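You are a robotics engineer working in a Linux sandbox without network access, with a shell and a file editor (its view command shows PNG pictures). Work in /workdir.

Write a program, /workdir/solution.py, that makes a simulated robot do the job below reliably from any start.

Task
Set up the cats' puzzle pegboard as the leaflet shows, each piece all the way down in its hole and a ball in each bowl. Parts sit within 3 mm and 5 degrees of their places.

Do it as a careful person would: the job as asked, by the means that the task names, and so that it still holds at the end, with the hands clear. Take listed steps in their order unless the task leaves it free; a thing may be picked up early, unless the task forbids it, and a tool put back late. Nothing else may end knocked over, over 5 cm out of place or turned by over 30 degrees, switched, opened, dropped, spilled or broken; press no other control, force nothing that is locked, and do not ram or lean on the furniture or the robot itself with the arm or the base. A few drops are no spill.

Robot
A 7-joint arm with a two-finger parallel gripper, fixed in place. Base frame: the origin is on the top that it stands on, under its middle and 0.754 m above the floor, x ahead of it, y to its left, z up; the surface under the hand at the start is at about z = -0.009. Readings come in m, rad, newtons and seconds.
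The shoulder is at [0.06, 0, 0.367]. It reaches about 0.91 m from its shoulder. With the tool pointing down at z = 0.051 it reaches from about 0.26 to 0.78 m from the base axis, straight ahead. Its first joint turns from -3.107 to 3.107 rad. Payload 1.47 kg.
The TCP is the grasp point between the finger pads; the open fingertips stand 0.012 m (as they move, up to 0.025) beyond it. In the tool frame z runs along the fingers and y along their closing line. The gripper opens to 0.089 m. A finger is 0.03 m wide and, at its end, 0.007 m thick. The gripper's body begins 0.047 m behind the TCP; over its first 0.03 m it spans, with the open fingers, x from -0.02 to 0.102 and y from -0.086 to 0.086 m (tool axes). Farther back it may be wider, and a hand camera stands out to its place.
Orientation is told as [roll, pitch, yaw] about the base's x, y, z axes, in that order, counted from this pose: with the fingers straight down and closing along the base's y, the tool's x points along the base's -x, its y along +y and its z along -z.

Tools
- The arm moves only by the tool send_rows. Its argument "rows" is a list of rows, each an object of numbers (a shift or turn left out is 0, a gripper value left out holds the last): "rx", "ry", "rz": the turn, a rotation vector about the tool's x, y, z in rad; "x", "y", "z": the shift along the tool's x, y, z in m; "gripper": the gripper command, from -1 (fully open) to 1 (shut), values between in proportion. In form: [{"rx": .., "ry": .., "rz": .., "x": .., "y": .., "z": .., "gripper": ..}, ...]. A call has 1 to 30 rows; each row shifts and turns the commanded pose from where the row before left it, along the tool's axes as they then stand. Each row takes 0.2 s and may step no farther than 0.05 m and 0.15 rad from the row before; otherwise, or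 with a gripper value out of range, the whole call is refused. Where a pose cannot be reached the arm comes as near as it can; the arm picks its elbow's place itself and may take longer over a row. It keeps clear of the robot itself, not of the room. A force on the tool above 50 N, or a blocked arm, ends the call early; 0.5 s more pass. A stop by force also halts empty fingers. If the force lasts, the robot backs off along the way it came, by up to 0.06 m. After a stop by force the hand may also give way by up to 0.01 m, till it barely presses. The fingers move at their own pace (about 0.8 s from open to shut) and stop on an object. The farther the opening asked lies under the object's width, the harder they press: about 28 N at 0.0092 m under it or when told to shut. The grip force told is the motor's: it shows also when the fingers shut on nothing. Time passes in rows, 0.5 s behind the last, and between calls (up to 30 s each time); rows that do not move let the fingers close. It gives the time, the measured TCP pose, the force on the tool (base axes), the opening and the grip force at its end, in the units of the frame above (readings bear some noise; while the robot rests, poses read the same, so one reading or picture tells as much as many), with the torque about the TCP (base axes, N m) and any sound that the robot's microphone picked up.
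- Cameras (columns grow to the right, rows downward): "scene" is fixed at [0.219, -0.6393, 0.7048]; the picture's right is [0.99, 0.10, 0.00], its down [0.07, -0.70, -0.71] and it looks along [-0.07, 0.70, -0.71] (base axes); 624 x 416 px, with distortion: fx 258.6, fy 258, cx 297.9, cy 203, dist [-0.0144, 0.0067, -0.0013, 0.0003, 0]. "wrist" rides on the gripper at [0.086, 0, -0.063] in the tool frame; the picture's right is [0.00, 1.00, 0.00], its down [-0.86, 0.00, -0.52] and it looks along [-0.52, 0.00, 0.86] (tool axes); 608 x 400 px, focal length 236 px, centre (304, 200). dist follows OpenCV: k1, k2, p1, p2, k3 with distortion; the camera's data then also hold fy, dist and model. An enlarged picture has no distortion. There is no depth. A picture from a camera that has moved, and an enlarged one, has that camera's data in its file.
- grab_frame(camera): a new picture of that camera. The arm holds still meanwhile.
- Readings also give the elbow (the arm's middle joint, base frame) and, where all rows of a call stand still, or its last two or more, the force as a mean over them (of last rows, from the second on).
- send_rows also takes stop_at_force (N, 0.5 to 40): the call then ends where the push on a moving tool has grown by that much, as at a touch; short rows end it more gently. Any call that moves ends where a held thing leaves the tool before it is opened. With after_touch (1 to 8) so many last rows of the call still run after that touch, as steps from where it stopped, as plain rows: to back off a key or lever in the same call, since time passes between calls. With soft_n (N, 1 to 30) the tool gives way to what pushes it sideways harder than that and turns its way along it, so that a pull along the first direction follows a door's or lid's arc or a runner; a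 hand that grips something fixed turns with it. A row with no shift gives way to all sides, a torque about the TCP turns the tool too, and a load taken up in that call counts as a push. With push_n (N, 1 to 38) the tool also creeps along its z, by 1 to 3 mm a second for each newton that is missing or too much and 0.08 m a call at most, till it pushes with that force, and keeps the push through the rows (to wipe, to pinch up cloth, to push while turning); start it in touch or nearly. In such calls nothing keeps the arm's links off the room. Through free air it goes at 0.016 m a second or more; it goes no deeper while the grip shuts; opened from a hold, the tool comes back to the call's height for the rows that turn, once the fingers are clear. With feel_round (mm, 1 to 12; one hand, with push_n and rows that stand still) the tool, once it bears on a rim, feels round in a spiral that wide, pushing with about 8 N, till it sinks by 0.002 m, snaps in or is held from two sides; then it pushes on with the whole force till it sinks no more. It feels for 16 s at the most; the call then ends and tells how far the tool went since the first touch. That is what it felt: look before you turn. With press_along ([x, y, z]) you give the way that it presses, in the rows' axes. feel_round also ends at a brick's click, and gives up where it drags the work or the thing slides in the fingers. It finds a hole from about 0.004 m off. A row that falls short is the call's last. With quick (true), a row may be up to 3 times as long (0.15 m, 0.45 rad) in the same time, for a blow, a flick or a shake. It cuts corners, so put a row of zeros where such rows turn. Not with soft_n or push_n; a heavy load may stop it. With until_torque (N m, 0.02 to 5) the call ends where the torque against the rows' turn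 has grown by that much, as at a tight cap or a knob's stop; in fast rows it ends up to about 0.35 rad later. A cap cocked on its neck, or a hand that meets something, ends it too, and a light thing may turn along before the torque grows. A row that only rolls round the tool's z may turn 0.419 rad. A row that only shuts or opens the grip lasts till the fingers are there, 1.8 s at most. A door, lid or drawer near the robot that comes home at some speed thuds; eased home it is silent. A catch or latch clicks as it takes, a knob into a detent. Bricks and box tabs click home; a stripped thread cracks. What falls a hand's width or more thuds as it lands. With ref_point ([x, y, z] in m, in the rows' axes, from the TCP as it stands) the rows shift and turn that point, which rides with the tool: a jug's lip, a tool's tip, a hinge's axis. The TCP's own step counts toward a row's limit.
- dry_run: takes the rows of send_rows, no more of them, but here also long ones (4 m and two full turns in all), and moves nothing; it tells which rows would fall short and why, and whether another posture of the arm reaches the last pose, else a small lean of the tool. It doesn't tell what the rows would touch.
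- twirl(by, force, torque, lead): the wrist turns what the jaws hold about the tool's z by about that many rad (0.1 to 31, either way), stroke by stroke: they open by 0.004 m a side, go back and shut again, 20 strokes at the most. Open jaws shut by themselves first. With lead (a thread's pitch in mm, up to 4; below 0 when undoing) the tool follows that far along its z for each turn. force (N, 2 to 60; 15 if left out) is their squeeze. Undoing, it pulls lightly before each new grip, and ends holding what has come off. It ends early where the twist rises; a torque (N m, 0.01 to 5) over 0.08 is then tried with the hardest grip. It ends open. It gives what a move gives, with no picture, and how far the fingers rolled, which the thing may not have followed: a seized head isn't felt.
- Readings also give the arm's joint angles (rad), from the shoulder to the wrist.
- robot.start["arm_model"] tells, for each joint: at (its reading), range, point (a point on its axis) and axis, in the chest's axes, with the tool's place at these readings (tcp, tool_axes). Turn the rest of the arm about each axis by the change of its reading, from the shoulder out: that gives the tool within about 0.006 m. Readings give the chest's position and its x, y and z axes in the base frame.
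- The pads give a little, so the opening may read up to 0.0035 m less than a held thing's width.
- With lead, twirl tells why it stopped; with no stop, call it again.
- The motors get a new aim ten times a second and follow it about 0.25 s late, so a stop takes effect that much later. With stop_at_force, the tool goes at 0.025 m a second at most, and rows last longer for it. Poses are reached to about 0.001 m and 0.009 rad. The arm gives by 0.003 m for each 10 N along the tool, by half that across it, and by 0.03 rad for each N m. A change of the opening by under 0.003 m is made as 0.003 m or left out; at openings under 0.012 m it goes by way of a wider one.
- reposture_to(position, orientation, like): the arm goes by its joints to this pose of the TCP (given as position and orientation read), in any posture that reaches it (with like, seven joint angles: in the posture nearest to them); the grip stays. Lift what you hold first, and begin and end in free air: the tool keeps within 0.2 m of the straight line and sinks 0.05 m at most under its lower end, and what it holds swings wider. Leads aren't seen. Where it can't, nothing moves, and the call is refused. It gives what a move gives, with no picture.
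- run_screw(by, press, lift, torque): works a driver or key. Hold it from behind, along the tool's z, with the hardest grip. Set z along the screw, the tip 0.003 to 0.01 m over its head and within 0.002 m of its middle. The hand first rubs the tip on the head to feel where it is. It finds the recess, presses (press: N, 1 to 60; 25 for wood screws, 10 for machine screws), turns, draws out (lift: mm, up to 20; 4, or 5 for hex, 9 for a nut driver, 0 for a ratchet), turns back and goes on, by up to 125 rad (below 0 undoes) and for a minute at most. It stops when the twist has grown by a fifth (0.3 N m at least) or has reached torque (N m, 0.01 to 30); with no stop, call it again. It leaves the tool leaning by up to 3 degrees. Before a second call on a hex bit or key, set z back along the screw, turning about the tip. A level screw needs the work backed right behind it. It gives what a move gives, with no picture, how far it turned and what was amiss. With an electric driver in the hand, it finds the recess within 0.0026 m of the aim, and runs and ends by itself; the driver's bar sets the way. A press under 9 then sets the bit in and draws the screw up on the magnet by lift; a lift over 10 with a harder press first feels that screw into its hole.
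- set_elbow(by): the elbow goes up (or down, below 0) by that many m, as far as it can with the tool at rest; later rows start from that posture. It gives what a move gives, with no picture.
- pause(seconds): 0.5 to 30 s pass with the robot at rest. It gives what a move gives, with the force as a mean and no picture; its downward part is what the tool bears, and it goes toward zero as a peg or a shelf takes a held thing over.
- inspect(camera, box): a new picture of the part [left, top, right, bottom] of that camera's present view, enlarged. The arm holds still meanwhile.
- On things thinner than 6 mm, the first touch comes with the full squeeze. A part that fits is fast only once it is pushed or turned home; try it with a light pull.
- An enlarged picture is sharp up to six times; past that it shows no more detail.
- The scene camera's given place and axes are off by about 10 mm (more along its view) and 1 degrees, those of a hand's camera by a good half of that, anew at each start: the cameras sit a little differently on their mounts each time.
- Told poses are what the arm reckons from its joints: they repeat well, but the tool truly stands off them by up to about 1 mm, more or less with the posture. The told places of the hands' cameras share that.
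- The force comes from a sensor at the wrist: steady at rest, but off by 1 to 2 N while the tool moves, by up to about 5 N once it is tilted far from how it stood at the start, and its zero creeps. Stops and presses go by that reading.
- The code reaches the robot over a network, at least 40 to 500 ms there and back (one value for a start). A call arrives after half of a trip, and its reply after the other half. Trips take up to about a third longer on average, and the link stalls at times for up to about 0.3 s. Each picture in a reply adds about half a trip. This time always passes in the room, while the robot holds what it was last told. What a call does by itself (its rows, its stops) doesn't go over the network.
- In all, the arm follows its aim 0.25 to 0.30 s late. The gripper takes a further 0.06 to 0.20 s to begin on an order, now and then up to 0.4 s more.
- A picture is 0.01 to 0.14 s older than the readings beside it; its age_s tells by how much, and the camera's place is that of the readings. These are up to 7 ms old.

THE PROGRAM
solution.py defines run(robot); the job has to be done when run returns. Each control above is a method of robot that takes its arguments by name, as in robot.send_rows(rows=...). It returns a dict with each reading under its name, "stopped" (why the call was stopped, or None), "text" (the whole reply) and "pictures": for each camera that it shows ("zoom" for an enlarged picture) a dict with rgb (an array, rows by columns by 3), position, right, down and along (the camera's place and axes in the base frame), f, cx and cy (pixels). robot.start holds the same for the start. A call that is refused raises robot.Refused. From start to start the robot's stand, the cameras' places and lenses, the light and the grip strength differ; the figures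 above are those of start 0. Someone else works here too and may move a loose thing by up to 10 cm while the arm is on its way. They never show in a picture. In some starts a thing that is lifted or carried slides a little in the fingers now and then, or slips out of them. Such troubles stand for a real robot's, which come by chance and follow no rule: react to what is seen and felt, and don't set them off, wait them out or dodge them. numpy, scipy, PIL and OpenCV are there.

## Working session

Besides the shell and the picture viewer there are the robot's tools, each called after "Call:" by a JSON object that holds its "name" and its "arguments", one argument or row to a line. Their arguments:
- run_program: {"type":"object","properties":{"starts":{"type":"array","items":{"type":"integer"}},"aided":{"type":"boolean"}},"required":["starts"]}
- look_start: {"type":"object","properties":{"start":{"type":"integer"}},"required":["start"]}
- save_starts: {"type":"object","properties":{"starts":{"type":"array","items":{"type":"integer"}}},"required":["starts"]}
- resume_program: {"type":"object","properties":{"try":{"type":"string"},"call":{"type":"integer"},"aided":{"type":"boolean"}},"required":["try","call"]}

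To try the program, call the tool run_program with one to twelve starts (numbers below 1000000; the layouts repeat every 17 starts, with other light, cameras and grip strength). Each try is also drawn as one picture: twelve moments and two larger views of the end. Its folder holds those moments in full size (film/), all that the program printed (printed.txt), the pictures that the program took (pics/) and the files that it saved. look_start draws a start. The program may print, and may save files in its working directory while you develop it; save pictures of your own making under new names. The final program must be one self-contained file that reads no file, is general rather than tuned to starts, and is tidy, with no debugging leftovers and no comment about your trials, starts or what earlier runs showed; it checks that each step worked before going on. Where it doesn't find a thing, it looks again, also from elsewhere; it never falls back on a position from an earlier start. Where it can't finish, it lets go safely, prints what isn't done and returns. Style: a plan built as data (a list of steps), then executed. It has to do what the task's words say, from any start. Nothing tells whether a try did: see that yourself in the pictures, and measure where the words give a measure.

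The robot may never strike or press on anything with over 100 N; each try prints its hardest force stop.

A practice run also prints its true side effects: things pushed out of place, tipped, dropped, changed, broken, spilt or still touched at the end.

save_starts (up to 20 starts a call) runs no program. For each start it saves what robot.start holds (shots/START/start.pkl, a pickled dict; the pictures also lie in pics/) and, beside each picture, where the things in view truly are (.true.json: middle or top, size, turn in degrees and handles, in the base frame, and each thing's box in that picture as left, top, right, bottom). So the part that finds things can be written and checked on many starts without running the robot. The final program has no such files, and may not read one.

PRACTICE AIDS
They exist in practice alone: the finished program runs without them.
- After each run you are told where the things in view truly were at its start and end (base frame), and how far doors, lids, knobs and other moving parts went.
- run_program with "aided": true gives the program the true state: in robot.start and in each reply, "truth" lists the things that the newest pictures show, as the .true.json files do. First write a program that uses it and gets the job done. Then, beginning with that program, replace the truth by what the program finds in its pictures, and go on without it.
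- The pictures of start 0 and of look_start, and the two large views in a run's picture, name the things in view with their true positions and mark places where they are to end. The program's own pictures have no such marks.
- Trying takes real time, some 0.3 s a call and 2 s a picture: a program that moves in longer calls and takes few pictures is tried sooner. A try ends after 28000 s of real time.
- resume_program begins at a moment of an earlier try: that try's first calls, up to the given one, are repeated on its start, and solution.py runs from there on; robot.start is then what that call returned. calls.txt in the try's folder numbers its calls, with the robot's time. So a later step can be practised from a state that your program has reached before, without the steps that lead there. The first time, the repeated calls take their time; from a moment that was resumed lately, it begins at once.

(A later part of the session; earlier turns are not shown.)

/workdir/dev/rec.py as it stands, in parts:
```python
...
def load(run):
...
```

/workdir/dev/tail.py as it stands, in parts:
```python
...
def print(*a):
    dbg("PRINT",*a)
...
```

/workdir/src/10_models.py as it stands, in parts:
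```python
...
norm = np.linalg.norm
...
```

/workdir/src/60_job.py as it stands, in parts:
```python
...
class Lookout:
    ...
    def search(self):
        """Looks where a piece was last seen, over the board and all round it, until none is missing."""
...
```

```bash
cd /workdir && for s in 17 68; do echo "== $s"; cut -c1-230 runs/017_start$s/log.txt | head -120; done; tail -22 runs/017_start68/log.txt | cut -c1-200
```

```text
== 17
[19] leaflet 16 473.304
[22] calibrate [ 0.     -0.      0.      0.004   0.0041  0.0016  0.2885 -0.0926  0.0283 -2.3064] [40] 0.051
[25] calibrate [ 0.0011  0.0021  0.0012  0.0044  0.0038  0.0011  0.2867 -0.0909  0.028  -2.3058] [40, 35] 0.059
[28] calibrate [-0.0003 -0.0003  0.0062  0.0053  0.0067 -0.0023  0.2875 -0.0911  0.0222 -2.302 ] [40, 35, 36] 0.109
[31] calibrate [-0.0004 -0.0002  0.0062  0.0057  0.0073 -0.0056  0.2876 -0.0911  0.0221 -2.2986] [40, 35, 36, 38] 0.116
[34] calibrate [-0.0003 -0.0007  0.0062  0.005   0.0051  0.0027  0.2878 -0.0913  0.022  -2.3074] [40, 35, 36, 38, 35] 0.188
[37] calibrate [-0.0007 -0.001   0.0067  0.0036  0.0077 -0.0053  0.2877 -0.0911  0.0215 -2.299 ] [40, 35, 36, 38, 35, 37] 0.245
[43] calibrate [-0.0006 -0.0007  0.0068  0.0049  0.0071 -0.0047  0.2877 -0.0911  0.0214 -2.2997] [40, 35, 36, 38, 35, 37, 14, 21] 0.238
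[44] transfer arched tunnel cost [0.75 0.07 0.28] pick [-1.43  0.35  0.07  0.4   0.34 -0.87] drop [-0.65  0.15  0.07 -0.52  0.04  1.49]
[49] measure arched tunnel 0.97 [ 0.1 -0.6  0. ] 0.001 h -0.6 | err [ 0.5 -1.   0.4] tilt 0/0
[51] gripped 0.04 0.04 28.3 [0.17 0.18 0.43] [-0.4 -0.5 -0.4]
[57] sight [-0.5  0.8 -0.5] [-0.2  0.5 -0.4] 0.98 | err [-0.9 -0.  -0.2] tilt 16/16
[63]    at [-1.3  0.2  8.9  0. ] [ 0.2 -1.1  1.3]
[63] upright 0.35 False
[65]    at [-1.4  0.5  8.6  0. ] [ 0.3 -0.8  1.2]
[65] upright 0.303 False
[67]    at [-0.8  0.7  8.1  0. ] [ 0.  -1.   0.9]
[67] upright 0.261 False
[69]    at [-0.5  0.6  7.2  0. ] [ 0.1 -1.1  0.3]
[69] upright 0.219 False
[71]    at [0.1 0.2 6.  0. ] [ 0.3 -0.3  1. ]
[71] upright 0.172 False
[73]    at [ 0.4 -0.   5.5  0. ] [ 1.7  0.3 -0.6]
[73] upright 0.125 False
[75]    at [ 0.7 -0.3  0.9  0. ] [-0.2  0.4  4.3]
[75] upright 0.082 True
[77]    at [ 1.2 -1.   0.1  0. ] [-0.1 -0.1  0. ]
[77] upright 0.053 True
[77]    at [ 1.2 -1.   0.1  0. ] [-0.1 -0.1  0. ]
[81] measure arched tunnel 0.98 [ 1.2 -1.   0. ] 0.017 h -0.6 | err [-0.3 -0.5 -0.6] tilt 0/0
[81] rests [ 0.1 -0.5  0.3]
[85] PRINT done
[85] real 230 cpu 18
== 68
[10] leaflet 16 473.304
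[13] calibrate [-0.      0.     -0.     -0.0027  0.0057  0.0015  0.2901 -0.0866  0.0105 -2.2994] [38] 0.056
[16] calibrate [-0.     -0.0065 -0.0041 -0.0021  0.0052  0.0009  0.2899 -0.0943  0.0121 -2.2986] [38, 35] 0.085
[19] calibrate [ 0.0036 -0.0003 -0.0119 -0.0014  0.0049 -0.0011  0.2881 -0.0912  0.0216 -2.2968] [38, 35, 36] 0.125
[22] calibrate [ 0.0034 -0.0005 -0.0119 -0.0017  0.0055 -0.0016  0.288  -0.0914  0.0216 -2.2962] [38, 35, 36, 37] 0.116
[25] calibrate [ 0.0039 -0.0006 -0.0113 -0.0006  0.0039  0.0017  0.2878 -0.0916  0.021  -2.2997] [38, 35, 36, 37, 36] 0.143
[30] calibrate [ 0.0041 -0.0007 -0.0113 -0.0009  0.0027  0.0032  0.2879 -0.0916  0.021  -2.3015] [38, 35, 36, 37, 36, 39] 0.149
[36] calibrate [ 0.0035 -0.0013 -0.0117 -0.0038  0.0053  0.0009  0.2879 -0.0915  0.0212 -2.2987] [38, 35, 36, 37, 36, 39, 17, 19] 0.187
[37] transfer arched tunnel cost [0.75 0.07 0.27] pick [-1.43  0.35  0.07  0.4   0.34 -0.87] drop [-0.65  0.15  0.07 -0.52  0.04  1.5 ]
[42] measure arched tunnel 0.98 [-0.   0.3  0. ] 0.005 h -0.9 | err [-0.1 -1.1  0.2] tilt 0/0
[44] gripped 0.0399 0.04 21.2 [ 0.1  -0.38  0.9 ] [-0.5  0.5 -0.4]
[50] sight [-2.8  0.1 -0.1] [-0.1  0.6  0.2] 0.96 | err [-0.4 -2.  -0.1] tilt 16/16
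[55]    at [ 1.1  0.3 12.8  0. ] [0.1 0.4 2.1]
[55] upright 0.28 False
[57]    at [ 1.3  0.4 12.5  0. ] [ 0.1 -0.1  1.5]
[57] upright 0.236 False
[59]    at [ 2.3 -0.5 12.4  0. ] [ 2.4 -0.4  1.3]
[59] upright 0.192 False
[61]    at [ 4.7 -1.1 12.5  0. ] [1.6 0.  2. ]
[61] upright 0.141 False
[63]    at [ 5.8 -1.1 12.3  0. ] [ 2.6 -0.4 -0.2]
[63] upright 0.093 False
[65]    at [ 7.1 -0.9 12.1  0. ] [ 3.2  0.  -0.4]
[65] upright 0.048 False
[65]    at [ 7.1 -0.9 12.1  0. ] [ 3.2  0.  -0.4]
[66] >> 124.1 ['the tool went since the first touch: [0.0002, 0.0007, -0.0063]']
[68] sight [ 1.6 -0.4  6.2] [0.2 0.3 0.1] 0.98 | err [-0.1 -1.1  0.1] tilt 1/0
[68]    at [ 7.6 -0.6 12.1  0. ] [ 1.92 -0.83  7.93]
[76]    at [ 2.4  0.4 15.   0. ] [0.3 0.  1.4]
[76] upright 0.251 False
[78]    at [ 2.9  0.2 14.8  0. ] [ 2.7 -0.7 -0.3]
[78] upright 0.205 False
[80]    at [ 4.7 -0.8 13.4  0. ] [1.7 0.4 0.7]
[80] upright 0.155 False
[82]    at [ 5.6 -0.8 13.2  0. ] [ 2.5  0.3 -0.9]
[82] upright 0.112 False
[84]    at [ 7.  -0.6 13.2  0. ] [ 2.6 -0.2 -1.9]
[84] upright 0.064 False
[84]    at [ 7.  -0.6 13.2  0. ] [ 2.6 -0.2 -1.9]
[85] >> 162.3 ['the tool went since the first touch: [-0.0011, -0.0001, -0.0034]']
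[87] sight [ 0.3 -0.6  3.3] [-0.4  0.5  0.7] 0.97 | err [ 0.3 -1.6  0.1] tilt 2/1
[87]    at [ 7.2 -1.5 12.2  0. ] [ 1.64 -1.11  7.81]
[95]    at [ 0.4 -0.4 11.9  0. ] [-0.5 -0.4  1.7]
[95] upright 0.274 False
[97]    at [ 0.8 -0.9 12.1  0. ] [-0.2 -1.   1.1]
[97] upright 0.234 False
[99]    at [ 2.1 -1.1 12.5  0. ] [ 1.4 -3.   0.5]
[99] upright 0.188 False
[101]    at [ 5.6 -1.6 11.9  0. ] [ 0.7 -1.1 -0.3]
[101] upright 0.14 False
[103]    at [ 6.7 -1.7 11.8  0. ] [2.7 1.1 2.2]
[103] upright 0.088 False
[105]    at [ 7.7 -1.7 11.9  0. ] [2.1 0.8 0.4]
[105] upright 0.041 False
[105]    at [ 7.7 -1.7 11.9  0. ] [2.1 0.8 0.4]
[106] >> 202.1 ['the tool went since the first touch: [0.0, -0.0001, -0.0026]']
[108] sight [0.1 0.6 3. ] [ 0.   0.9 -0.1] 0.96 | err [-0.3 -1.6  0.4] tilt 1/1
[108]    at [ 8.  -2.9 12.3  0. ] [ 0.09 -0.91  8.16]
[109] setback its peg did not find the hole
[110] >> 204.9 ['out of reach, approached as far as the arm can: row 1']
[110] other drop [ 0.162 -0.113  0.039] [-0.65  0.15  0.06 -0.48  0.05  1.48]
[114] sight [ 1.  -0.8 -0.5] [ 0.  -2.1  0.3] 0.96 | err [-0.2 -1.7  0.1] tilt 16/16
[120]    at [ 0.4 -0.3 12.   0. ] [ 0.  -0.5  1.4]
[120] upright 0.283 False
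[122]    at [ 1.  -0.2 12.2  0. ] [ 0.5 -0.3  1.5]
[122] upright 0.237 False
[124]    at [ 1.8 -0.8 12.6  0. ] [ 1.1 -3.4 -0.5]
[124] upright 0.195 False
[126]    at [ 4.8 -2.3 12.5  0. ] [1.  0.6 2.1]
[126] upright 0.15 False
[128]    at [ 6.6 -2.4 12.5  0. ] [2.8 1.3 0.9]
[128] upright 0.093 False
[130]    at [ 7.6 -2.2 11.7  0. ] [ 1.2  1.  -1.1]
[130] upright 0.049 False
[130]    at [ 7.6 -2.2 11.7  0. ] [ 1.2  1.  -1.1]
[131] >> 245.4 ['the tool went since the first touch: [-0.0015, 0.0012, -0.0046]']
[133] sight [0.2 0.8 3.8] [-0.2 -1.2 -0.6] 0.88 | err [-0.3 -1.5 -1.3] tilt 1/0
[133]    at [ 6.5  0.1 10.9  0. ] [ 0.56 -0.57  8.04]
[139]    at [ 0.3  0.2 11.9  0. ] [-0.2 -0.1  0.8]
[139] upright 0.281 False
[141]    at [ 0.1  0.2 11.9  0. ] [-0.1 -0.9  1.8]
[141] upright 0.235 False
[143]    at [ 1.3 -0.5 12.   0. ] [ 0.7 -0.5  1.5]
[143] upright 0.193 False
[145]    at [ 3.9 -0.  11.6  0. ] [0.  0.1 1.8]
[145] upright 0.15 False
[147]    at [ 5.  -0.3 11.4  0. ] [0.8 0.  0.7]
[147] upright 0.098 False
[149]    at [ 5.8 -0.2 11.5  0. ] [2.4 1.  0.5]
[149] upright 0.055 False
[149]    at [ 5.8 -0.2 11.5  0. ] [2.4 1.  0.5]
[150] >> 283.4 ['the tool went since the first touch: [0.002, -0.0021, -0.0035]']
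[152] sight [2.1 0.4 4.6] [ 0.4 -0.1 -0.9] 0.95 | err [-0.8 -1.1 -0.3] tilt 1/1
[152]    at [10.1 -1.8 11.6  0. ] [ 1.49 -0.83  8.14]
[159]    at [ 0.3 -0.3 12.5  0. ] [-0.2 -0.3  0.7]
[159] upright 0.282 False
[161]    at [ 0.4 -0.  12.   0. ] [-0.3 -0.1  1.6]
[161] upright 0.238 False
[163]    at [ 0.9 -0.5 11.7  0. ] [ 0.1 -0.7  0.8]
[163] upright 0.187 False
[165]    at [ 2.3 -1.4 11.8  0. ] [ 1.5 -3.   1.1]
[165] upright 0.145 False
[167]    at [ 4.6 -2.6 11.7  0. ] [1.9 0.1 0.1]
[167] upright 0.099 False
[169]    at [ 5.4 -2.8 11.7  0. ] [ 2.5 -0.6  0.5]
[169] upright 0.056 False
[169]    at [ 5.4 -2.8 11.7  0. ] [ 2.5 -0.6  0.5]
[173] sight [ 0.6 -0.1  0.7] [-0.5  0.7  0.1] 0.86 | err [-0.3 -0.4  0.3] tilt 1/0
[173]    at [ 5.7 -3.  12.3  0.2] [ 2.6 -0.2  2.1]
[174] setback its peg did not find the hole
[175] >> 311.1 ['out of reach, approached as far as the arm can: row 1']
[175] other drop [ 0.127 -0.324  0.035] [-1.42  0.35  0.05  0.41  0.34 -0.87]
[180] sight [ 1.  -1.6 -1.8] [-0.2 -3.9  1.2] 0.94 | err [ 0.3  0.2 -0.4] tilt 5/5
[180] holes 0
[183]    at [ 0.   0.1 11.2  0. ] [0.5 0.4 1.3]
[184] >> 332.3 ['the tool went since the first touch: [0.0008, 0.0017, -0.0003]', 'stopped in row 3: it sank and bears again, or is held from two sides; the commanded pose is now the measured o']
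[186] sight [0.3 0.2 0.2] [-0.2  0.5  0.8] 0.94 | err [-0.2  0.1 -0.3] tilt 0/0
[186] holes 0
[186]    at [ 0.6  2.5 -0.5  0. ] [1.81 2.06 6.97]
[190] measure arched tunnel 0.98 [-0.1  1.7 -0. ] 0.006 h -0.6 | err [-0.8  0.2  0.2] tilt 0/0
    ~~~~~~~~~~~~~~~~~~~~~~~~~~~~~~~~~~~~~~~~~~~~~~~~~~~~~~~~~~~~~~~~~~~~~~~~~~~~~~^^^^^^
  File "solution.py", line 1863, in insert
    seen = self.sight(seat)
  File "solution.py", line 1808, in sight
    return board_as_seen(view, self.world.board) @ inverse(self.world.board) @ seat
           ~~~~~~~~~~~~~^^^^^^^^^^^^^^^^^^^^^^^^
  File "solution.py", line 680, in board_as_seen
    numbers, pixels = measure_holes(view, board, 0.005)
                      ~~~~~~~~~~~~~^^^^^^^^^^^^^^^^^^^^
  File "solution.py", line 635, in measure_holes
    spots = view.on_level(dark_spots(view.rgb, radius), board[2, 3])
                          ~~~~~~~~~~^^^^^^^^^^^^^^^^^^
  File "solution.py", line 579, in dark_spots
    ground = cv2.morphologyEx(grey, cv2.MORPH_CLOSE, disc(radius))
                                                     ~~~~^^^^^^^^
  File "solution.py", line 569, in disc
    return cv2.getStructuringElement(cv2.MORPH_ELLIPSE, (2 * int(radius) + 1,) * 2)
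           ~~~~~~~~~~~~~~~~~~~~~~~~~^^^^^^^^^^^^^^^^^^^^^^^^^^^^^^^^^^^^^^^^^^^^^^^
cv2.error: OpenCV(4.12.0) /io/opencv/modules/imgproc/src/filterengine.hpp:367: error: (-215:Assertion failed) anchor.inside(Rect(0, 0, ksize.width, ksize.height)) in function 'normalizeAnchor'


[347] real 1833 cpu 33
```

```bash
cd /workdir && for s in 0 100; do echo "== $s"; cut -c1-230 runs/017_start$s/log.txt | head -70; done
```

```text
== 0
[10] leaflet 16 473.304
[13] calibrate [ 0.     -0.     -0.     -0.0033  0.0113  0.0033  0.2912 -0.0888  0.0117 -2.3012] [40] 0.078
[16] calibrate [ 0.0032 -0.001  -0.0001 -0.0038  0.0117  0.0022  0.2885 -0.091   0.0115 -2.2999] [40, 35] 0.074
[19] calibrate [ 0.0036  0.0013 -0.0048 -0.0038  0.013   0.0009  0.2877 -0.0909  0.0168 -2.2981] [40, 35, 35] 0.077
[22] calibrate [ 0.0036  0.0011 -0.0049 -0.0043  0.0135 -0.0001  0.2877 -0.091   0.0169 -2.297 ] [40, 35, 35, 36] 0.079
[25] calibrate [ 0.0037  0.0011 -0.0046 -0.0037  0.0131  0.0015  0.2876 -0.0911  0.0165 -2.2987] [40, 35, 35, 36, 35] 0.098
[30] calibrate [ 0.0037  0.0009 -0.0045 -0.0042  0.013   0.0002  0.2876 -0.091   0.0163 -2.2974] [40, 35, 35, 36, 35, 38] 0.122
[36] calibrate [ 0.0038  0.001  -0.0044 -0.0038  0.0125  0.0009  0.2876 -0.091   0.0163 -2.2982] [40, 35, 35, 36, 35, 38, 18, 21] 0.117
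[37] transfer arched tunnel cost [0.93 0.07 0.31] pick [-1.44  0.35  0.06  0.4   0.34 -0.86] drop [-0.63  0.15  0.07 -0.52  0.05  1.47]
[42] measure arched tunnel 0.97 [-0.7 -0.8  0. ] 0.002 h -1.0 | err [-0.4 -1.3  1.3] tilt 0/0
[44] gripped 0.04 0.04 27.9 [0.49 0.15 0.96] [-0.8  0.1  0. ]
[47] >> 91.2 ['stopped in row 8: the held thing left the tool; the commanded pose is now the measured one']
[47] short 194.0 2.283 stopped in row 8: the held thing left the tool; the commanded pose is now the measured one
[47] setback it is not in the fingers
[47] forget arched tunnel [ 0.163 -0.287  0.075]
[49] PRINT The arched tunnel: it is not in the fingers.
[53] found arched tunnel False | err [-0.1 -0.5  1.3] tilt 0/0
[54] transfer arched tunnel cost [0.93 0.22 0.31] pick [-1.2   0.29  0.06 -0.38 -0.36  2.34] drop [-0.63  0.15  0.07 -0.52  0.05  1.47]
[59] measure arched tunnel 0.97 [1.2 1.4 0. ] 0.001 h -1.3 | err [1.1 1.  1.3] tilt 0/0
[62] gripped 0.0404 0.04 27.5 [-0.08  0.25  0.56] [-0.6 -0.3  0.6]
[67] sight [-2.7  0.1 -1.1] [1.  0.7 0.2] 0.95 | err [ 0.1 -0.9  0.1] tilt 17/17
[72]    at [ 0.  -0.4 11.7  0. ] [-0.1  0.5  0.9]
[72] upright 0.284 False
[74]    at [ 0.2 -0.3 11.5  0. ] [-0.2  0.5  1.1]
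[74] upright 0.234 False
[76]    at [ 0.2 -0.6 11.3  0. ] [0.2 0.5 0.5]
[76] upright 0.191 False
[78]    at [ 0.5 -0.5 11.3  0. ] [-0.1 -0.2  0.5]
[78] upright 0.145 False
[80]    at [ 0.6 -0.3 10.9  0. ] [0.1 0.3 0.8]
[80] upright 0.102 False
[82]    at [ 2.2  0.3 10.5  0. ] [2.5 3.9 7.5]
[82] upright 0.074 False
[84]    at [ 2.6 -0.3 10.   0. ] [ 2.6  1.6 -0.4]
[84] upright 0.025 False
[84]    at [ 2.6 -0.3 10.   0. ] [ 2.6  1.6 -0.4]
[85] >> 176.1 ['the tool went since the first touch: [-0.002, 0.0002, -0.0058]', 'stopped in row 3: it sank and bears again, or is held from two sides; the commanded pose is now the measured o']
[87] sight [0.1 0.3 6.9] [-0.   0.7 -0.5] 0.96 | err [-0.3 -0.8  0.8] tilt 1/1
[87]    at [ 1.6 -2.1 11.7  0. ] [0.65 0.26 7.54]
[95]    at [ 2.1  0.  11.2  0. ] [ 1.3 -0.9 -3.9]
[95] upright 0.028 False
[95]    at [ 2.1  0.  11.2  0. ] [ 1.3 -0.9 -3.9]
[96] >> 198.5 ['the tool went since the first touch: [0.0009, -0.0007, -0.008]', 'stopped in row 3: it sank and bears again, or is held from two sides; the commanded pose is now the measured o']
[98] sight [2.7 0.3 6.8] [-0.1  0.5 -0.4] 0.65 | err [ 0.7  0.2 -3.2] tilt 1/0
[98]    at [2.  2.5 8.7 0. ] [1.25 0.45 7.04]
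[106]    at [ 6.3  4.1 18.8  0. ] [ 0.2  1.  -0.6]
[106] upright 0.151 False
[108]    at [ 5.7  4.1 18.4  0. ] [0.2 0.7 0.6]
[108] upright 0.114 False
[110]    at [ 5.5  4.8 18.2  0. ] [0.8 1.  0.4]
[110] upright 0.075 False
[112]    at [ 6.5  4.6 18.1  0. ] [ 1.4  0.8 -1.3]
[112] upright 0.034 False
[112]    at [ 6.5  4.6 18.1  0. ] [ 1.4  0.8 -1.3]
[113] >> 224.8 ['the tool went since the first touch: [-0.0012, 0.0028, -0.0086]', 'stopped in row 3: it sank and bears again, or is held from two sides; the commanded pose is now the measured o']
[115] sight [-1.6 -0.5  2.1] [-0.3 -2.2  0.5] 0.91 | err [-0.7 -1.3 -0.3] tilt 1/1
[115]    at [ 3.1  5.6 12.8  0. ] [2.09 1.74 5.41]
[116] setback its peg did not find the hole
[117] >> 228.1 ['out of reach, approached as far as the arm can: row 1']
[117] other drop [ 0.161 -0.113  0.034] [-0.61  0.15  0.05 -0.52  0.05  1.46]
[121] sight [ 0.3 -0.2 -3.3] [-0.7 -5.3  0.4] 0.95 | err [-0.6 -1.  -1.2] tilt 16/16
[125]    at [-0.5  0.4  7.9  0. ] [0.2 0.7 0.1]
[125] upright 0.276 False
[127]    at [-0.6  0.1  7.5  0. ] [ 0.4  0.7 -0.3]
[127] upright 0.231 False
[129]    at [-0.7 -0.1  6.3  0. ] [0.9 0.6 0. ]
[129] upright 0.188 False
[131]    at [-0.6 -0.1  4.3  0. ] [ 0.3  0.8 -0.3]
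[131] upright 0.143 True
[133]    at [-0.6 -0.1  1.6  0. ] [ 0.3  0.9 -0.5]
== 100
[10] leaflet 16 473.304
[13] calibrate [-0.     -0.      0.      0.0061 -0.0104 -0.0032  0.2901 -0.1376  0.0291 -2.4423] [40] 0.079
[16] calibrate [ 0.0052  0.0082  0.0032  0.0069 -0.0102 -0.0031  0.2829 -0.1305  0.0294 -2.4423] [40, 35] 0.107
[19] calibrate [ 0.0053  0.0057  0.0085  0.0076 -0.0139  0.0015  0.2837 -0.1307  0.0235 -2.4481] [40, 35, 34] 0.113
[22] calibrate [ 0.0054  0.0059  0.0086  0.008  -0.0151  0.0048  0.2838 -0.1306  0.0235 -2.4516] [40, 35, 34, 36] 0.11
[25] calibrate [ 0.0055  0.0059  0.009   0.0088 -0.0143  0.0015  0.2836 -0.1307  0.0231 -2.4482] [40, 35, 34, 36, 34] 0.13
[30] calibrate [ 0.0055  0.0059  0.009   0.0089 -0.0143  0.002   0.2836 -0.1307  0.0231 -2.4487] [40, 35, 34, 36, 34, 37] 0.124
[36] calibrate [ 0.0055  0.0058  0.0089  0.0082 -0.0143  0.0029  0.2836 -0.1307  0.0232 -2.4496] [40, 35, 34, 36, 34, 37, 13, 21] 0.123
[40] any arched tunnel [(0.24, 0.96), (0.23, 0.96), (0.22, 0.96), (0.22, 0.96), (0.21, -0.96)]
[44] any toadstool peg [(0.86, -0.74), (0.81, -0.6), (0.76, -0.65), (0.74, 1.0), (0.74, 0.47)]
[44] found toadstool peg True | err [ 5.5 15.9  0.5] tilt 138/0
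[47] forget toadstool peg [0.434 0.063 0.036]
[48] any toadstool peg [(1.0, 1.0), (1.0, 1.0), (1.0, 0.77), (1.0, -0.87), (0.99, 0.77)]
[48] found toadstool peg True | err [-0.6  0.9  1.4] tilt 5/0
[52] transfer arched tunnel cost [0.89 0.07 0.13] pick [-1.56  0.36  0.07  0.41  0.33 -0.89] drop [-0.75  0.16  0.07 -0.52  0.07  1.44]
[57] measure arched tunnel 0.98 [-0.8 -0.9  0. ] 0.003 h -1.2 | err [-0.6 -1.   1.2] tilt 0/0
[60] gripped 0.04 0.04 27.7 [ 0.28 -1.04 -0.1 ] [-0.1  0.7  0.6]
[66] sight [-2.  -0.6 -0.1] [0.  0.5 0.5] 0.97 | err [-0.7 -1.3  0.5] tilt 8/8
[71]    at [-0.4  0.1 10.9  0. ] [-0.9  0.3  1.1]
[71] upright 0.141 False
[73]    at [-0.2 -0.4 10.3  0. ] [-0.4  0.2 -0.4]
[73] upright 0.096 False
[75]    at [ 0.3 -1.  10.5  0. ] [ 0.9 -2.7 -0.8]
[75] upright 0.05 False
[75]    at [ 0.3 -1.  10.5  0. ] [ 0.9 -2.7 -0.8]
[76] >> 157.1 ['the tool went since the first touch: [0.001, 0.0006, -0.0081]', 'stopped in row 3: it sank and bears again, or is held from two sides; the commanded pose is now the measured o']
[78] sight [-1.3  0.5  0.9] [ 0.7  1.8 -0.2] 0.92 | err [ 0.3 -1.2 -0.7] tilt 2/4
[78]    at [ 0.1 -1.1  2.2  0. ] [0.77 0.25 5.73]
[82] measure arched tunnel 0.97 [ 0.5 -0.4  0. ] 0.008 h -0.5 | err [ 0.1 -0.3  0.2] tilt 0/0
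[82] rests [ 0.3 -0.3  0.4]
[86] PRINT done
[86] real 243 cpu 22
```

```bash
cd /workdir && cut -c1-200 runs/017_start68/log.txt | sed -n '120,400p' | grep -v upright | awk '!/    at / || NR%4==0' | head -60; cat src/30_board.py | sed -n '75,216p'
```

```text
[190] measure arched tunnel 0.98 [-0.1  1.7 -0. ] 0.006 h -0.6 | err [-0.8  0.2  0.2] tilt 0/0
[190] holes 1
[190] rests [ -34.4 -209.8   -4. ]
[191] transfer arched tunnel cost [0.75 0.07 0.27] pick [-1.43  0.35  0.07  0.4   0.34 -0.86] drop [-0.65  0.15  0.07 -0.52  0.04  1.5 ]
[196] measure arched tunnel 0.97 [ 0.2 -0.2 -0. ] 0.002 h -0.9 | err [-0.6  0.   0.2] tilt 0/0
[199] gripped 0.0399 0.04 21.3 [ 0.2  -0.37  1.03] [ 0.1 -0.3  0.3]
[205] sight [-1.8  0.3 -3.1] [ 0.2 -3.2  0.2] 0.95 | err [-0.4 -1.3 -2.9] tilt 16/16
[209]    at [-0.3 -0.  11.4  0. ] [-0.1  0.5  1.2]
[217]    at [ 4.3 -1.2  8.6  0. ] [1.  1.  0.5]
[220] >> 392.5 ['the tool went since the first touch: [-0.0028, 0.004, -0.0071]', 'stopped in row 3: it sank and bears again, or is held from two sides; the commanded pose is now the measured o']
[222] sight [ 0.4 -1.2  3.9] [-0.8  3.6  1.2] 0.98 | err [-0.1 -0.8  0.3] tilt 6/5
[233]    at [ 1.4  0.  10.4  0. ] [ 1.   0.7 -1.2]
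[238] >> 421.7 ['the tool went since the first touch: [-0.0001, -0.0019, -0.0074]', 'stopped in row 3: it sank and bears again, or is held from two sides; the commanded pose is now the measured o']
[240] sight [ 1.5 -0.1  3.7] [-0.6 -1.2 -0.2] 0.75 | err [ 0.1 -0.7 -4.7] tilt 2/0
[240] holes 4
[245]    at [-0.1  0.2 12.3  0. ] [0.1 0.1 1.2]
[253]    at [ 4.3 -0.3 11.3  0. ] [1.4 0.7 0.8]
[254] >> 456.6 ['the tool went since the first touch: [0.0021, 0.0014, -0.0036]']
[256] sight [-0.9  0.2  4.3] [ 0.8  0.4 -0.2] 0.97 | err [-0.2 -2.3  0.2] tilt 2/2
[256]    at [ 4.8  0.6 12.3  0. ] [-0.22 -0.57  8.36]
[257] setback its peg did not find the hole
[258] >> 459.6 ['out of reach, approached as far as the arm can: row 1']
[258] other drop [ 0.162 -0.113  0.039] [-0.65  0.15  0.06 -0.53  0.06  1.47]
[262] sight [ 0.2  0.4 -0.6] [ 0.2 -0.9 -0.4] 0.97 | err [-0.3 -1.1  0.2] tilt 16/16
[272]    at [-0.6 -0.5  6.3  0. ] [-0.4 -0.5  0.6]
[277] >> 488.0 ['the tool went since the first touch: [-0.0007, -0.0012, -0.0052]', 'stopped in row 3: it sank and bears again, or is held from two sides; the commanded pose is now the measured o']
[279] sight [ 0.7 -0.   1.7] [-0.3  1.   0.4] 0.97 | err [-1.  -1.4  0.3] tilt 1/0
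[279] holes 0
[285]    at [ 1.3 -0.  13.2  0. ] [ 0.  -0.1  1.5]
[293]    at [ 5.8 -1.9 10.9  0. ] [3.2 0.1 1.7]
[298] >> 528.4 ['the tool went since the first touch: [0.0034, -0.0021, -0.0017]']
[300] sight [ 0.4 -0.6  2.3] [0.3 0.6 0. ] 0.97 | err [ 0.1 -1.8  0.1] tilt 1/1
[300] holes 0
[306]    at [ 0.7  0.2 12.3  0. ] [-0.1 -0.5  0.8]
[314]    at [ 5.7 -1.5  9.9  0. ] [ 0.7 -1.1  1.2]
[317] >> 554.2 ['the tool went since the first touch: [-0.0001, -0.001, -0.0002]', 'stopped in row 3: it sank and bears again, or is held from two sides; the commanded pose is now the measured o']
[319] sight [0.3 0.3 0.4] [-0.3  2.3 -0.2] 0.97 | err [-0.3 -1.7  0.2] tilt 2/0
[319] holes 0
[320] setback its peg did not find the hole
[321] >> 557.8 ['out of reach, approached as far as the arm can: row 1']
[321] other drop [ 0.127 -0.323  0.035] [-1.43  0.35  0.06  0.38  0.29 -0.88]
[326] sight [ 8.9  0.1 -0.8] [ -1.6 -17.7  -0.8] 0.69 | err [2.7 0.6 8.9] tilt 17/30
[326] holes 0
[333]    at [-7.7 -8.  18.6  0. ] [-2.  -1.7  2.4]
[336] >> 588.9 ['the tool went since the first touch: [-0.0018, -0.0037, -0.0054]', 'stopped in row 3: it sank and bears again, or is held from two sides; the commanded pose is now the measured o']
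[338] sight [-1.6 -0.5 -4.4] [ 1.  -4.5  0.6] 0.85 | err [-0.2  1.3  4. ] tilt 2/8
[338] holes 0
[345] >> 603.0 ['the tool went since the first touch: [-0.004, -0.0041, -0.0095]', 'stopped in row 3: it sank and bears again, or is held from two sides; the commanded pose is now the measured o']
[347] sight [ 0.   0.4 -3.5] [ 0.3 -4.8 -0.1] 0.9 | err [-0.   1.   0.5] tilt 1/0
[347] CRASH Traceback (most recent call last):
  File "solution.py", line 2082, in run
    try: _run(_ROBOT)
         ~~~~^^^^^^^^
  File "solution.py", line 2043, in run
    job.carry_out(Step("t", step.places[:1]))
    ~~~~~~~~~~~~~^^^^^^^^^^^^^^^^^^^^^^^^^^^^
  File "solution.py", line 2018, in carry_out
    self.fill(place)
    ~~~~~~~~~^^^^^^^
  File "solution.py", line 2009, in fill
        return cv2.drawContours(patches, contours, -1, 1, -1).astype(np.float32)

    def mask(self, parts, pose=np.eye(4), grow=0):
        """The pixels that convex parts at this pose cover."""
        mask = np.zeros(self.shape, np.uint8)
        for part in parts:
            points = apply(pose, part)
            if ((points - self.pose[:3, 3]) @ self.pose[:3, 2]).max() > 0.01:
                hull = cv2.convexHull(np.clip(self.project(points), -8000, 8000).astype(np.float32))
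                cv2.fillConvexPoly(mask, np.round(hull * 4).astype(np.int32), 1, shift=2)
        return grown(mask, grow)


def sample(image, pixels):
    flat = np.clip(pixels, -9, 9999).reshape(-1, 2).T[::-1]
    layers = [map_coordinates(layer, flat, order=1, mode="nearest", output=np.float32)
              for layer in np.atleast_3d(image).transpose(2, 0, 1)]
    return np.stack(layers, axis=-1).reshape(pixels.shape[:-1] + image.shape[2:])


def disc(radius):
    return cv2.getStructuringElement(cv2.MORPH_ELLIPSE, (2 * int(radius) + 1,) * 2)


def grown(mask, radius):
    return cv2.dilate(mask.astype(np.uint8), disc(radius)) > 0


def dark_spots(rgb, radius):
    """Middles of dark spots on a bright ground, up to about this radius in pixels."""
    grey = cv2.GaussianBlur(rgb[..., 1].astype(np.float32), (0, 0), 0.6)
    ground = cv2.morphologyEx(grey, cv2.MORPH_CLOSE, disc(radius))
    dark = (grey < 0.72 * ground) & (ground > 0.45 * np.percentile(grey, 98))
    _, _, stats, middles = cv2.connectedComponentsWithStats(dark.astype(np.uint8))
    width, height, area = stats[1:, 2:].T
    return middles[1:][(area >= 3) & (np.maximum(width, height) < 3 * radius) & (area > 0.4 * width * height)]


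# ---------------------------------------------------------------- the board

def find_board(view, level):
    """Looks for the grid of holes at about this height; gives the board's pose and the holes seen."""
    spots = view.on_level(dark_spots(view.rgb, 2 + 0.009 * view.f / (view.pose[2, 3] - level)), level)[:, :2]
    spots = spots[norm(spots, axis=1) < 1.1]
    best, most = None, 0
    for spot in spots:
        offsets = spots - spot
        neighbours = offsets[abs(norm(offsets, axis=1) - PITCH) < 0.15 * PITCH]
        heading = np.exp(4j * np.arctan2(neighbours[:, 1], neighbours[:, 0])).sum()
        if abs(heading) < 2.7:
            continue
        cells = offsets @ turn(np.angle(heading) / 4 * Z)[:2, :2] / norm(neighbours, axis=1).mean()
        for extent in (2.5, 4.5, 7.5, 7.5):
            on_grid = (norm(cells - np.round(cells), axis=1) < 0.17) & (abs(cells).max(axis=1) < extent)
            terms = np.c_[offsets, np.ones(len(spots))]
            cells = terms @ np.linalg.lstsq(terms[on_grid], np.round(cells[on_grid]), rcond=None)[0]
        if on_grid.sum() <= most:
            continue
        for grid in (np.round(cells[on_grid]), np.round(cells[on_grid]) @ [[0, 1], [-1, 0]]):
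            for corner in itertools.product(range(1 - COLUMNS, 1), range(1 - ROWS, 1)):
                inside = np.all((grid >= corner) & (grid < np.add(corner, (COLUMNS, ROWS))), axis=1)
                count = len(np.unique(grid[inside] @ (ROWS, 1)))
                if count > most:
                    most, best = count, ((grid[inside] - corner - (3.5, 2)) * PITCH, spots[on_grid][inside])
    if most < 14:
        return None, 0
    model, seen = (points @ (1, 1j) for points in best)
    yaw = np.angle(np.sum((seen - seen.mean()) * np.conj(model - model.mean())))
    middle = seen.mean() - model.mean() * np.exp(1j * yaw)

    def purple(pose):
        band = box(np.linspace(-0.16, 0.16, 40), STRIPE_Y + np.linspace(-0.05, 0.01, 13), [0])
        _, green, blue = view.colours_at(apply(pose, band)).T / board_colour(view, pose)[:, None]
        return np.sum((blue > 1.35 * green) & (blue > 0.25))

    return max((frame((middle.real, middle.imag, level), turn(a * Z)) for a in (yaw, yaw + np.pi)), key=purple), most


def board_colour(view, board):
    points = apply(board, HOLES + (PITCH / 2, PITCH / 2, 0))
    return np.maximum(np.median(view.colours_at(points[view.contains(view.project(points))]), axis=0), 1)


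def measure_holes(view, board, tolerance):
    """Finds the rims of open holes near where they should be; gives their numbers and middles in pixels."""
    light = cv2.GaussianBlur((view.rgb.astype(np.float32) / 255).mean(axis=2) ** 1.5, (0, 0), 0.6)
    radius = min(60, 2 + 0.008 * view.f / (view.pose[2, 3] - board[2, 3]))
    spots = view.on_level(dark_spots(view.rgb, radius), board[2, 3])
    angles, radii = np.arange(32) * np.pi / 16, np.arange(0.0025, 0.008, 0.0001)
    spokes = np.c_[np.cos(angles), np.sin(angles), np.zeros(32)]
    numbers, pixels = [], []
    for number, hole in enumerate(apply(board, HOLES) if len(spots) else []):
        middle = spots[np.argmin(norm(spots - hole, axis=1))].copy()
        if norm(middle - hole) > tolerance:
            continue
        for _ in range(3):
            rays = view.project(middle + spokes[:, None] * radii[:, None])
            rise = np.maximum(np.diff(sample(light, rays), axis=1), 0)
            weight = np.maximum(rise - 0.5 * rise.max(axis=1, keepdims=True), 0) + 1e-9
            rim = weight @ (radii[1:] + radii[:-1]) / 2 / weight.sum(axis=1)
            circle = np.linalg.lstsq(spokes + Z, rim, rcond=None)[0]
            middle[:2] += circle[:2]
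        if view.contains(rays).all() and np.std((spokes + Z) @ circle - rim) < 0.0003 and 0.004 < circle[2] < 0.006:
            numbers.append(number)
            pixels.append(view.project(middle))
    return np.array(numbers, int), np.reshape(pixels, (-1, 2))


def calibrate(views, board, correction):
    """Fits the hand camera's place and the board's pose to the holes in several views."""
    def board_at(x):
        return frame(x[6:9], turn(x[9] * Z))

    def errors(x):
        misses = [view.project(apply(board_at(x), HOLES[numbers]), nudged(view.told, x)) - pixels
                  for view, (numbers, pixels) in zip(views, holes)]
        return np.r_[np.vstack(misses).ravel(), x[:3] / 0.01, x[3:6] / 0.02]

    x = np.r_[correction, board[:3, 3], np.arctan2(board[1, 0], board[0, 0])]
    for tolerance in (0.019, 0.004):
        for view in views:
            view.pose = nudged(view.told, x)
        holes = [measure_holes(view, board_at(x), tolerance) for view in views]
        x = least_squares(errors, x, x_scale=0.01, loss="soft_l1", f_scale=0.5).x
    for view in views:
        view.pose = nudged(view.told, x)
    dbg("calibrate", x.round(4), [len(n) for n, _ in holes], np.std(errors(x)).round(3))  #DBG
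    return board_at(x), x[:6]


def board_as_seen(view, board):
    """The board's pose as it appears from this posture, which takes out the arm's own small errors."""
    numbers, pixels = measure_holes(view, board, 0.005)

    def errors(x):
        misses = view.project(apply(nudged(board, x), HOLES[numbers])) - pixels
        return np.r_[misses.ravel() / 0.3, x / (0.001, 0.001, 0.0005, 0.002, 0.002, 0.004)]

    dbg("holes", len(numbers)) if len(numbers) < 5 else 0  #DBG
    return nudged(board, least_squares(errors, np.zeros(6), x_scale=0.001, loss="soft_l1").x) if len(numbers) > 2 else board
```

```bash
cd /workdir && awk -F'[][]' '$2>=205 && $2<=223 || $2>=262 && $2<=280' runs/017_start68/log.txt | cut -c1-150; cat dev/tl.py | head -30; python dev/tl.py runs/017_start68 262 280 | cut -c1-200
```

```text
[205] sight [-1.8  0.3 -3.1] [ 0.2 -3.2  0.2] 0.95 | err [-0.4 -1.3 -2.9] tilt 16/16
[209]    at [-0.3 -0.  11.4  0. ] [-0.1  0.5  1.2]
[209] upright 0.28 False
[211]    at [-0.3  0.2  9.1  0. ] [0.2 0.1 1.3]
[211] upright 0.231 False
[213]    at [-0.2 -0.1  9.1  0. ] [0.4 0.8 0.8]
[213] upright 0.193 False
[215]    at [ 2.9 -0.5  8.9  0. ] [ 2.5  0.4 -0.8]
[215] upright 0.15 False
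[217]    at [ 4.3 -1.2  8.6  0. ] [1.  1.  0.5]
[217] upright 0.096 False
[219]    at [ 5.2 -1.4  8.6  0. ] [ 0.8 -0.2  1.3]
[219] upright 0.049 False
[219]    at [ 5.2 -1.4  8.6  0. ] [ 0.8 -0.2  1.3]
[220] >> 392.5 ['the tool went since the first touch: [-0.0028, 0.004, -0.0071]', 'stopped in row 3: it sank and bears again, or is held from two side
[222] sight [ 0.4 -1.2  3.9] [-0.8  3.6  1.2] 0.98 | err [-0.1 -0.8  0.3] tilt 6/5
[222]    at [-2.1 -1.   6.4  0. ] [0.5  1.37 7.42]
[262] sight [ 0.2  0.4 -0.6] [ 0.2 -0.9 -0.4] 0.97 | err [-0.3 -1.1  0.2] tilt 16/16
[266]    at [-1.4 -0.5  7.3  0. ] [-1.   0.1  2.3]
[266] upright 0.281 False
[268]    at [-1.1 -0.5  6.7  0. ] [-1.1 -0.3  0.9]
[268] upright 0.232 False
[270]    at [-1.  -0.4  6.8  0. ] [-0.8 -0.6  0.7]
[270] upright 0.188 False
[272]    at [-0.6 -0.5  6.3  0. ] [-0.4 -0.5  0.6]
[272] upright 0.146 False
[274]    at [-0.4 -0.6  5.2  0. ] [-0.7 -0.7 -2.4]
[274] upright 0.098 False
[276]    at [-0.3 -0.7  5.1  0. ] [-0.5  0.2 -1.1]
[276] upright 0.051 False
[276]    at [-0.3 -0.7  5.1  0. ] [-0.5  0.2 -1.1]
[277] >> 488.0 ['the tool went since the first touch: [-0.0007, -0.0012, -0.0052]', 'stopped in row 3: it sank and bears again, or is held from two si
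[279] sight [ 0.7 -0.   1.7] [-0.3  1.   0.4] 0.97 | err [-1.  -1.4  0.3] tilt 1/0
[279] holes 0
[279]    at [ 4.1 -0.8  0.1  0. ] [-1.15  0.11  7.5 ]
"""tl.py run from to : log lines merged with changes of the truth"""
import sys,glob,pickle,re,numpy as np
run=glob.glob('runs/'+sys.argv[1])[0]; a,b=(int(sys.argv[2]),int(sys.argv[3])) if len(sys.argv)>3 else (0,9999)
start,calls=pickle.load(open(run+'/rec.pkl','rb'))
ev=[]; last={}
for i,r in enumerate([start]+[c[2] for c in calls]):
    if isinstance(r,dict) and r.get('pictures') and r.get('truth'):
        for t in r['truth']:
            c=np.array(t['centre']); L=last.setdefault(t['name'],[])
            d=[np.linalg.norm(c-o) for o in L]
            if not d or min(d)>0.0015:
                if i: ev.append((i,0,f"   T {t['name']} {c.round(4).tolist()} yaw {t.get('yaw')} tilt {t.get('tilt')}"))
                L.append(c)
prev=None
for l in open(run+'/log.txt'):
    m=re.match(r'\[(\d+)\]',l)
    if m: prev=int(m[1])
    if 'out of reach, approached as far as the arm can: row 1\'' in l: continue
    ev.append((prev,1,l.rstrip()[:190]))
for i,_,l in sorted(ev,key=lambda e:e[:2]):
    if a<=i<=b: print(l)Traceback (most recent call last):
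  File "/workdir/dev/tl.py", line 3, in <module>
    run=glob.glob('runs/'+sys.argv[1])[0]; a,b=(int(sys.argv[2]),int(sys.argv[3])) if len(sys.argv)>3 else (0,9999)
        ~~~~~~~~~~~~~~~~~~~~~~~~~~~~~~^^^
IndexError: list index out of range
```

```bash
cd /workdir && python dev/tl.py 017_start68 | grep " T puzzle"; python dev/tl.py 017_start0 | grep " T puzzle";  python dev/tl.py 015_start13 | grep -n -i -E "toadstool|PRINT" | cut -c1-200; python - <<'E'
import pickle,glob,numpy as np
for run in sorted(glob.glob('runs/015*')+glob.glob('runs/014*')):
    try: start,calls=pickle.load(open(run+'/rec.pkl','rb'))
    except Exception: continue
    B=[(i,t['centre'],t.get('yaw')) for i,r in enumerate([start]+[c[2] for c in calls]) if isinstance(r,dict) and r.get('pictures') and r.get('truth') for t in r['truth'] if 'pegboard' in t['name']]
    if B: print(run,B[0],B[-1])
print({t['name'] for i,r in enumerate([start]+[c[2] for c in calls]) if isinstance(r,dict) and r.get('pictures') and r.get('truth') for t in r['truth']})
E
```

```text
11:[55] any toadstool peg [(0.86, 1.0), (0.86, -0.64), (0.85, 1.0), (0.85, -0.74), (0.82, -0.64)]
12:[55] found toadstool peg True | err [ 3.3 -1.2 -5.1] tilt 0/0
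127:[285] transfer toadstool peg cost [0.   0.01 0.01] pick [-0.93  0.64  0.05  0.    0.   -0.26] drop [-1.14  0.52  0.06  0.    0.    0.52]
128:[290] measure toadstool peg 0.87 [-3.5  1.2  5.7] 0.0 h -0.9 | err [-0.1 -0.1  0.6] tilt 0/0
129:[290] PRINT The toadstool peg: it is not where it was seen.
130:[291] transfer toadstool peg cost [0.   0.01 0.01] pick [-0.94  0.64  0.05  0.    0.   -0.52] drop [-1.14  0.52  0.06  0.    0.    0.52]
131:[295] measure toadstool peg 0.87 [-0.3 -0.5 -0. ] 0.0 h -1.1 | err [-0.4 -0.5  0.6] tilt 0/0
133:   T toadstool peg [0.274, -0.471, 0.058] yaw -162.0 tilt 0
136:   T toadstool peg [0.275, -0.472, 0.034] yaw -162.0 tilt 0
137:[308] measure toadstool peg 0.95 [ 0.8 -1.2 -0. ] 0.0 h -2.3 | err [ 0.4 -0.3  0.6] tilt 0/0
200:[444] PRINT All 16 pieces sit where the leaflet shows them.
{'tall cone', 'arched tunnel', 'short cone', 'toadstool peg', 'rattle ball', 'wavy rib', 'paw bowl'}
```

```bash
cd /workdir && grep -h "PRINT\|forget\|found" runs/015*/log.txt runs/014*/log.txt | cut -c1-120 | sed 's/^\[[0-9]*\] //' | cut -c1-60 | sort | uniq -c | sort -rn | head -40; grep -h measure runs/015*/log.txt | python -c "
import sys,re,numpy as np
for l in sys.stdin:
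    m=re.search(r'\d \[([^\]]*)\]',l); v=np.array(m[1].split(),float)
    if np.linalg.norm(v[:2])>4: print(l[:150].rstrip())
"
```

```text
      8 PRINT All 16 pieces sit where the leaflet shows them.
      5 PRINT Not done: []
      4 PRINT rattle ball at column 3, row 5: it did not get down to
      3 PRINT wavy rib at column 2, row 1: it could not be carried o
      3 PRINT arched tunnel at column 7, row 1: it is not where it w
      2 found paw bowl 1.0 [-0.2282  0.0301 -0.016 ] [0. 0. 1.]
      2 PRINT rattle ball at column 3, row 5: the fingers met someth
      2 PRINT arched tunnel at column 7, row 1: no grasp reaches bot
      2 PRINT The tall cone: it is not in the fingers.
      1 found wavy rib False | err [-0.1 -0.6  0.3] tilt 0/0
      1 found wavy rib 0.96 [ 0.2178  0.0934 -0.016 ] [0. 0. 1.]
      1 found wavy rib 0.94 [ 0.28    0.0997 -0.016 ] [0. 0. 1.]
      1 found wavy rib 0.94 [ 0.2798  0.0996 -0.016 ] [0. 0. 1.]
      1 found wavy rib 0.93 [ 0.2801  0.0999 -0.016 ] [0. 0. 1.]
      1 found wavy rib 0.93 [ 0.28    0.0994 -0.016 ] [0. 0. 1.]
      1 found wavy rib 0.93 [ 0.2798  0.0999 -0.016 ] [0. 0. 1.]
      1 found wavy rib 0.93 [ 0.2795  0.1    -0.016 ] [0. 0. 1.]
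      1 found wavy rib 0.92 [-0.2801  0.1004 -0.016 ] [0. 0. 1.]
      1 found wavy rib 0.92 [ 0.2805  0.1001 -0.016 ] [0. 0. 1.]
      1 found wavy rib 0.92 [ 0.2803  0.0995 -0.016 ] [0. 0. 1.]
      1 found wavy rib 0.92 [ 0.2797  0.0996 -0.016 ] [0. 0. 1.]
      1 found wavy rib 0.92 [ 0.2795  0.0996 -0.016 ] [0. 0. 1.]
      1 found wavy rib 0.91 [ 0.2802  0.0997 -0.016 ] [0. 0. 1.]
      1 found wavy rib 0.91 [ 0.28    0.0998 -0.016 ] [0. 0. 1.]
      1 found wavy rib 0.89 [-0.2803  0.0998 -0.016 ] [0. 0. 1.]
      1 found wavy rib 0.89 [-0.2796  0.0996 -0.016 ] [0. 0. 1.]
      1 found wavy rib 0.89 [-0.2796  0.0994 -0.016 ] [0. 0. 1.]
      1 found wavy rib 0.88 [-0.2802  0.1    -0.016 ] [0. 0. 1.]
      1 found wavy rib 0.88 [-0.2799  0.0995 -0.016 ] [0. 0. 1.]
      1 found wavy rib 0.87 [-0.2803  0.1    -0.016 ] [0. 0. 1.]
      1 found wavy rib 0.87 [-0.2802  0.0993 -0.016 ] [0. 0. 1.]
      1 found wavy rib 0.87 [-0.2798  0.0998 -0.016 ] [0. 0. 1.]
      1 found wavy rib 0.86 [-0.2797  0.0996 -0.016 ] [0. 0. 1.]
      1 found wavy rib 0.85 [-0.28    0.0997 -0.016 ] [0. 0. 1.]
      1 found wavy rib 0.85 [-0.28    0.0996 -0.016 ] [0. 0. 1.]
      1 found wavy rib 0.84 [-0.2806  0.0998 -0.016 ] [0. 0. 1.]
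      1 found wavy rib 0.77 [-0.1112 -0.0617 -0.012 ] [0. 0. 1.]
      1 found wavy rib 0.77 [-0.0633 -0.0427 -0.012 ] [0. 0. 1.]
      1 found wavy rib 0.65 [-0.1018 -0.0811 -0.012 ] [0. 0. 1.]
      1 found wavy rib 0.63 [-0.0965 -0.0788 -0.    ] [0. 0. 1.]Traceback (most recent call last):
  File "<string>", line 4, in <module>
    m=re.search(r'\d \[([^\]]*)\]',l); v=np.array(m[1].split(),float)
                                         ~~~~~~~~^^^^^^^^^^^^^^^^^^^^
ValueError: could not convert string to float: "'the"
```

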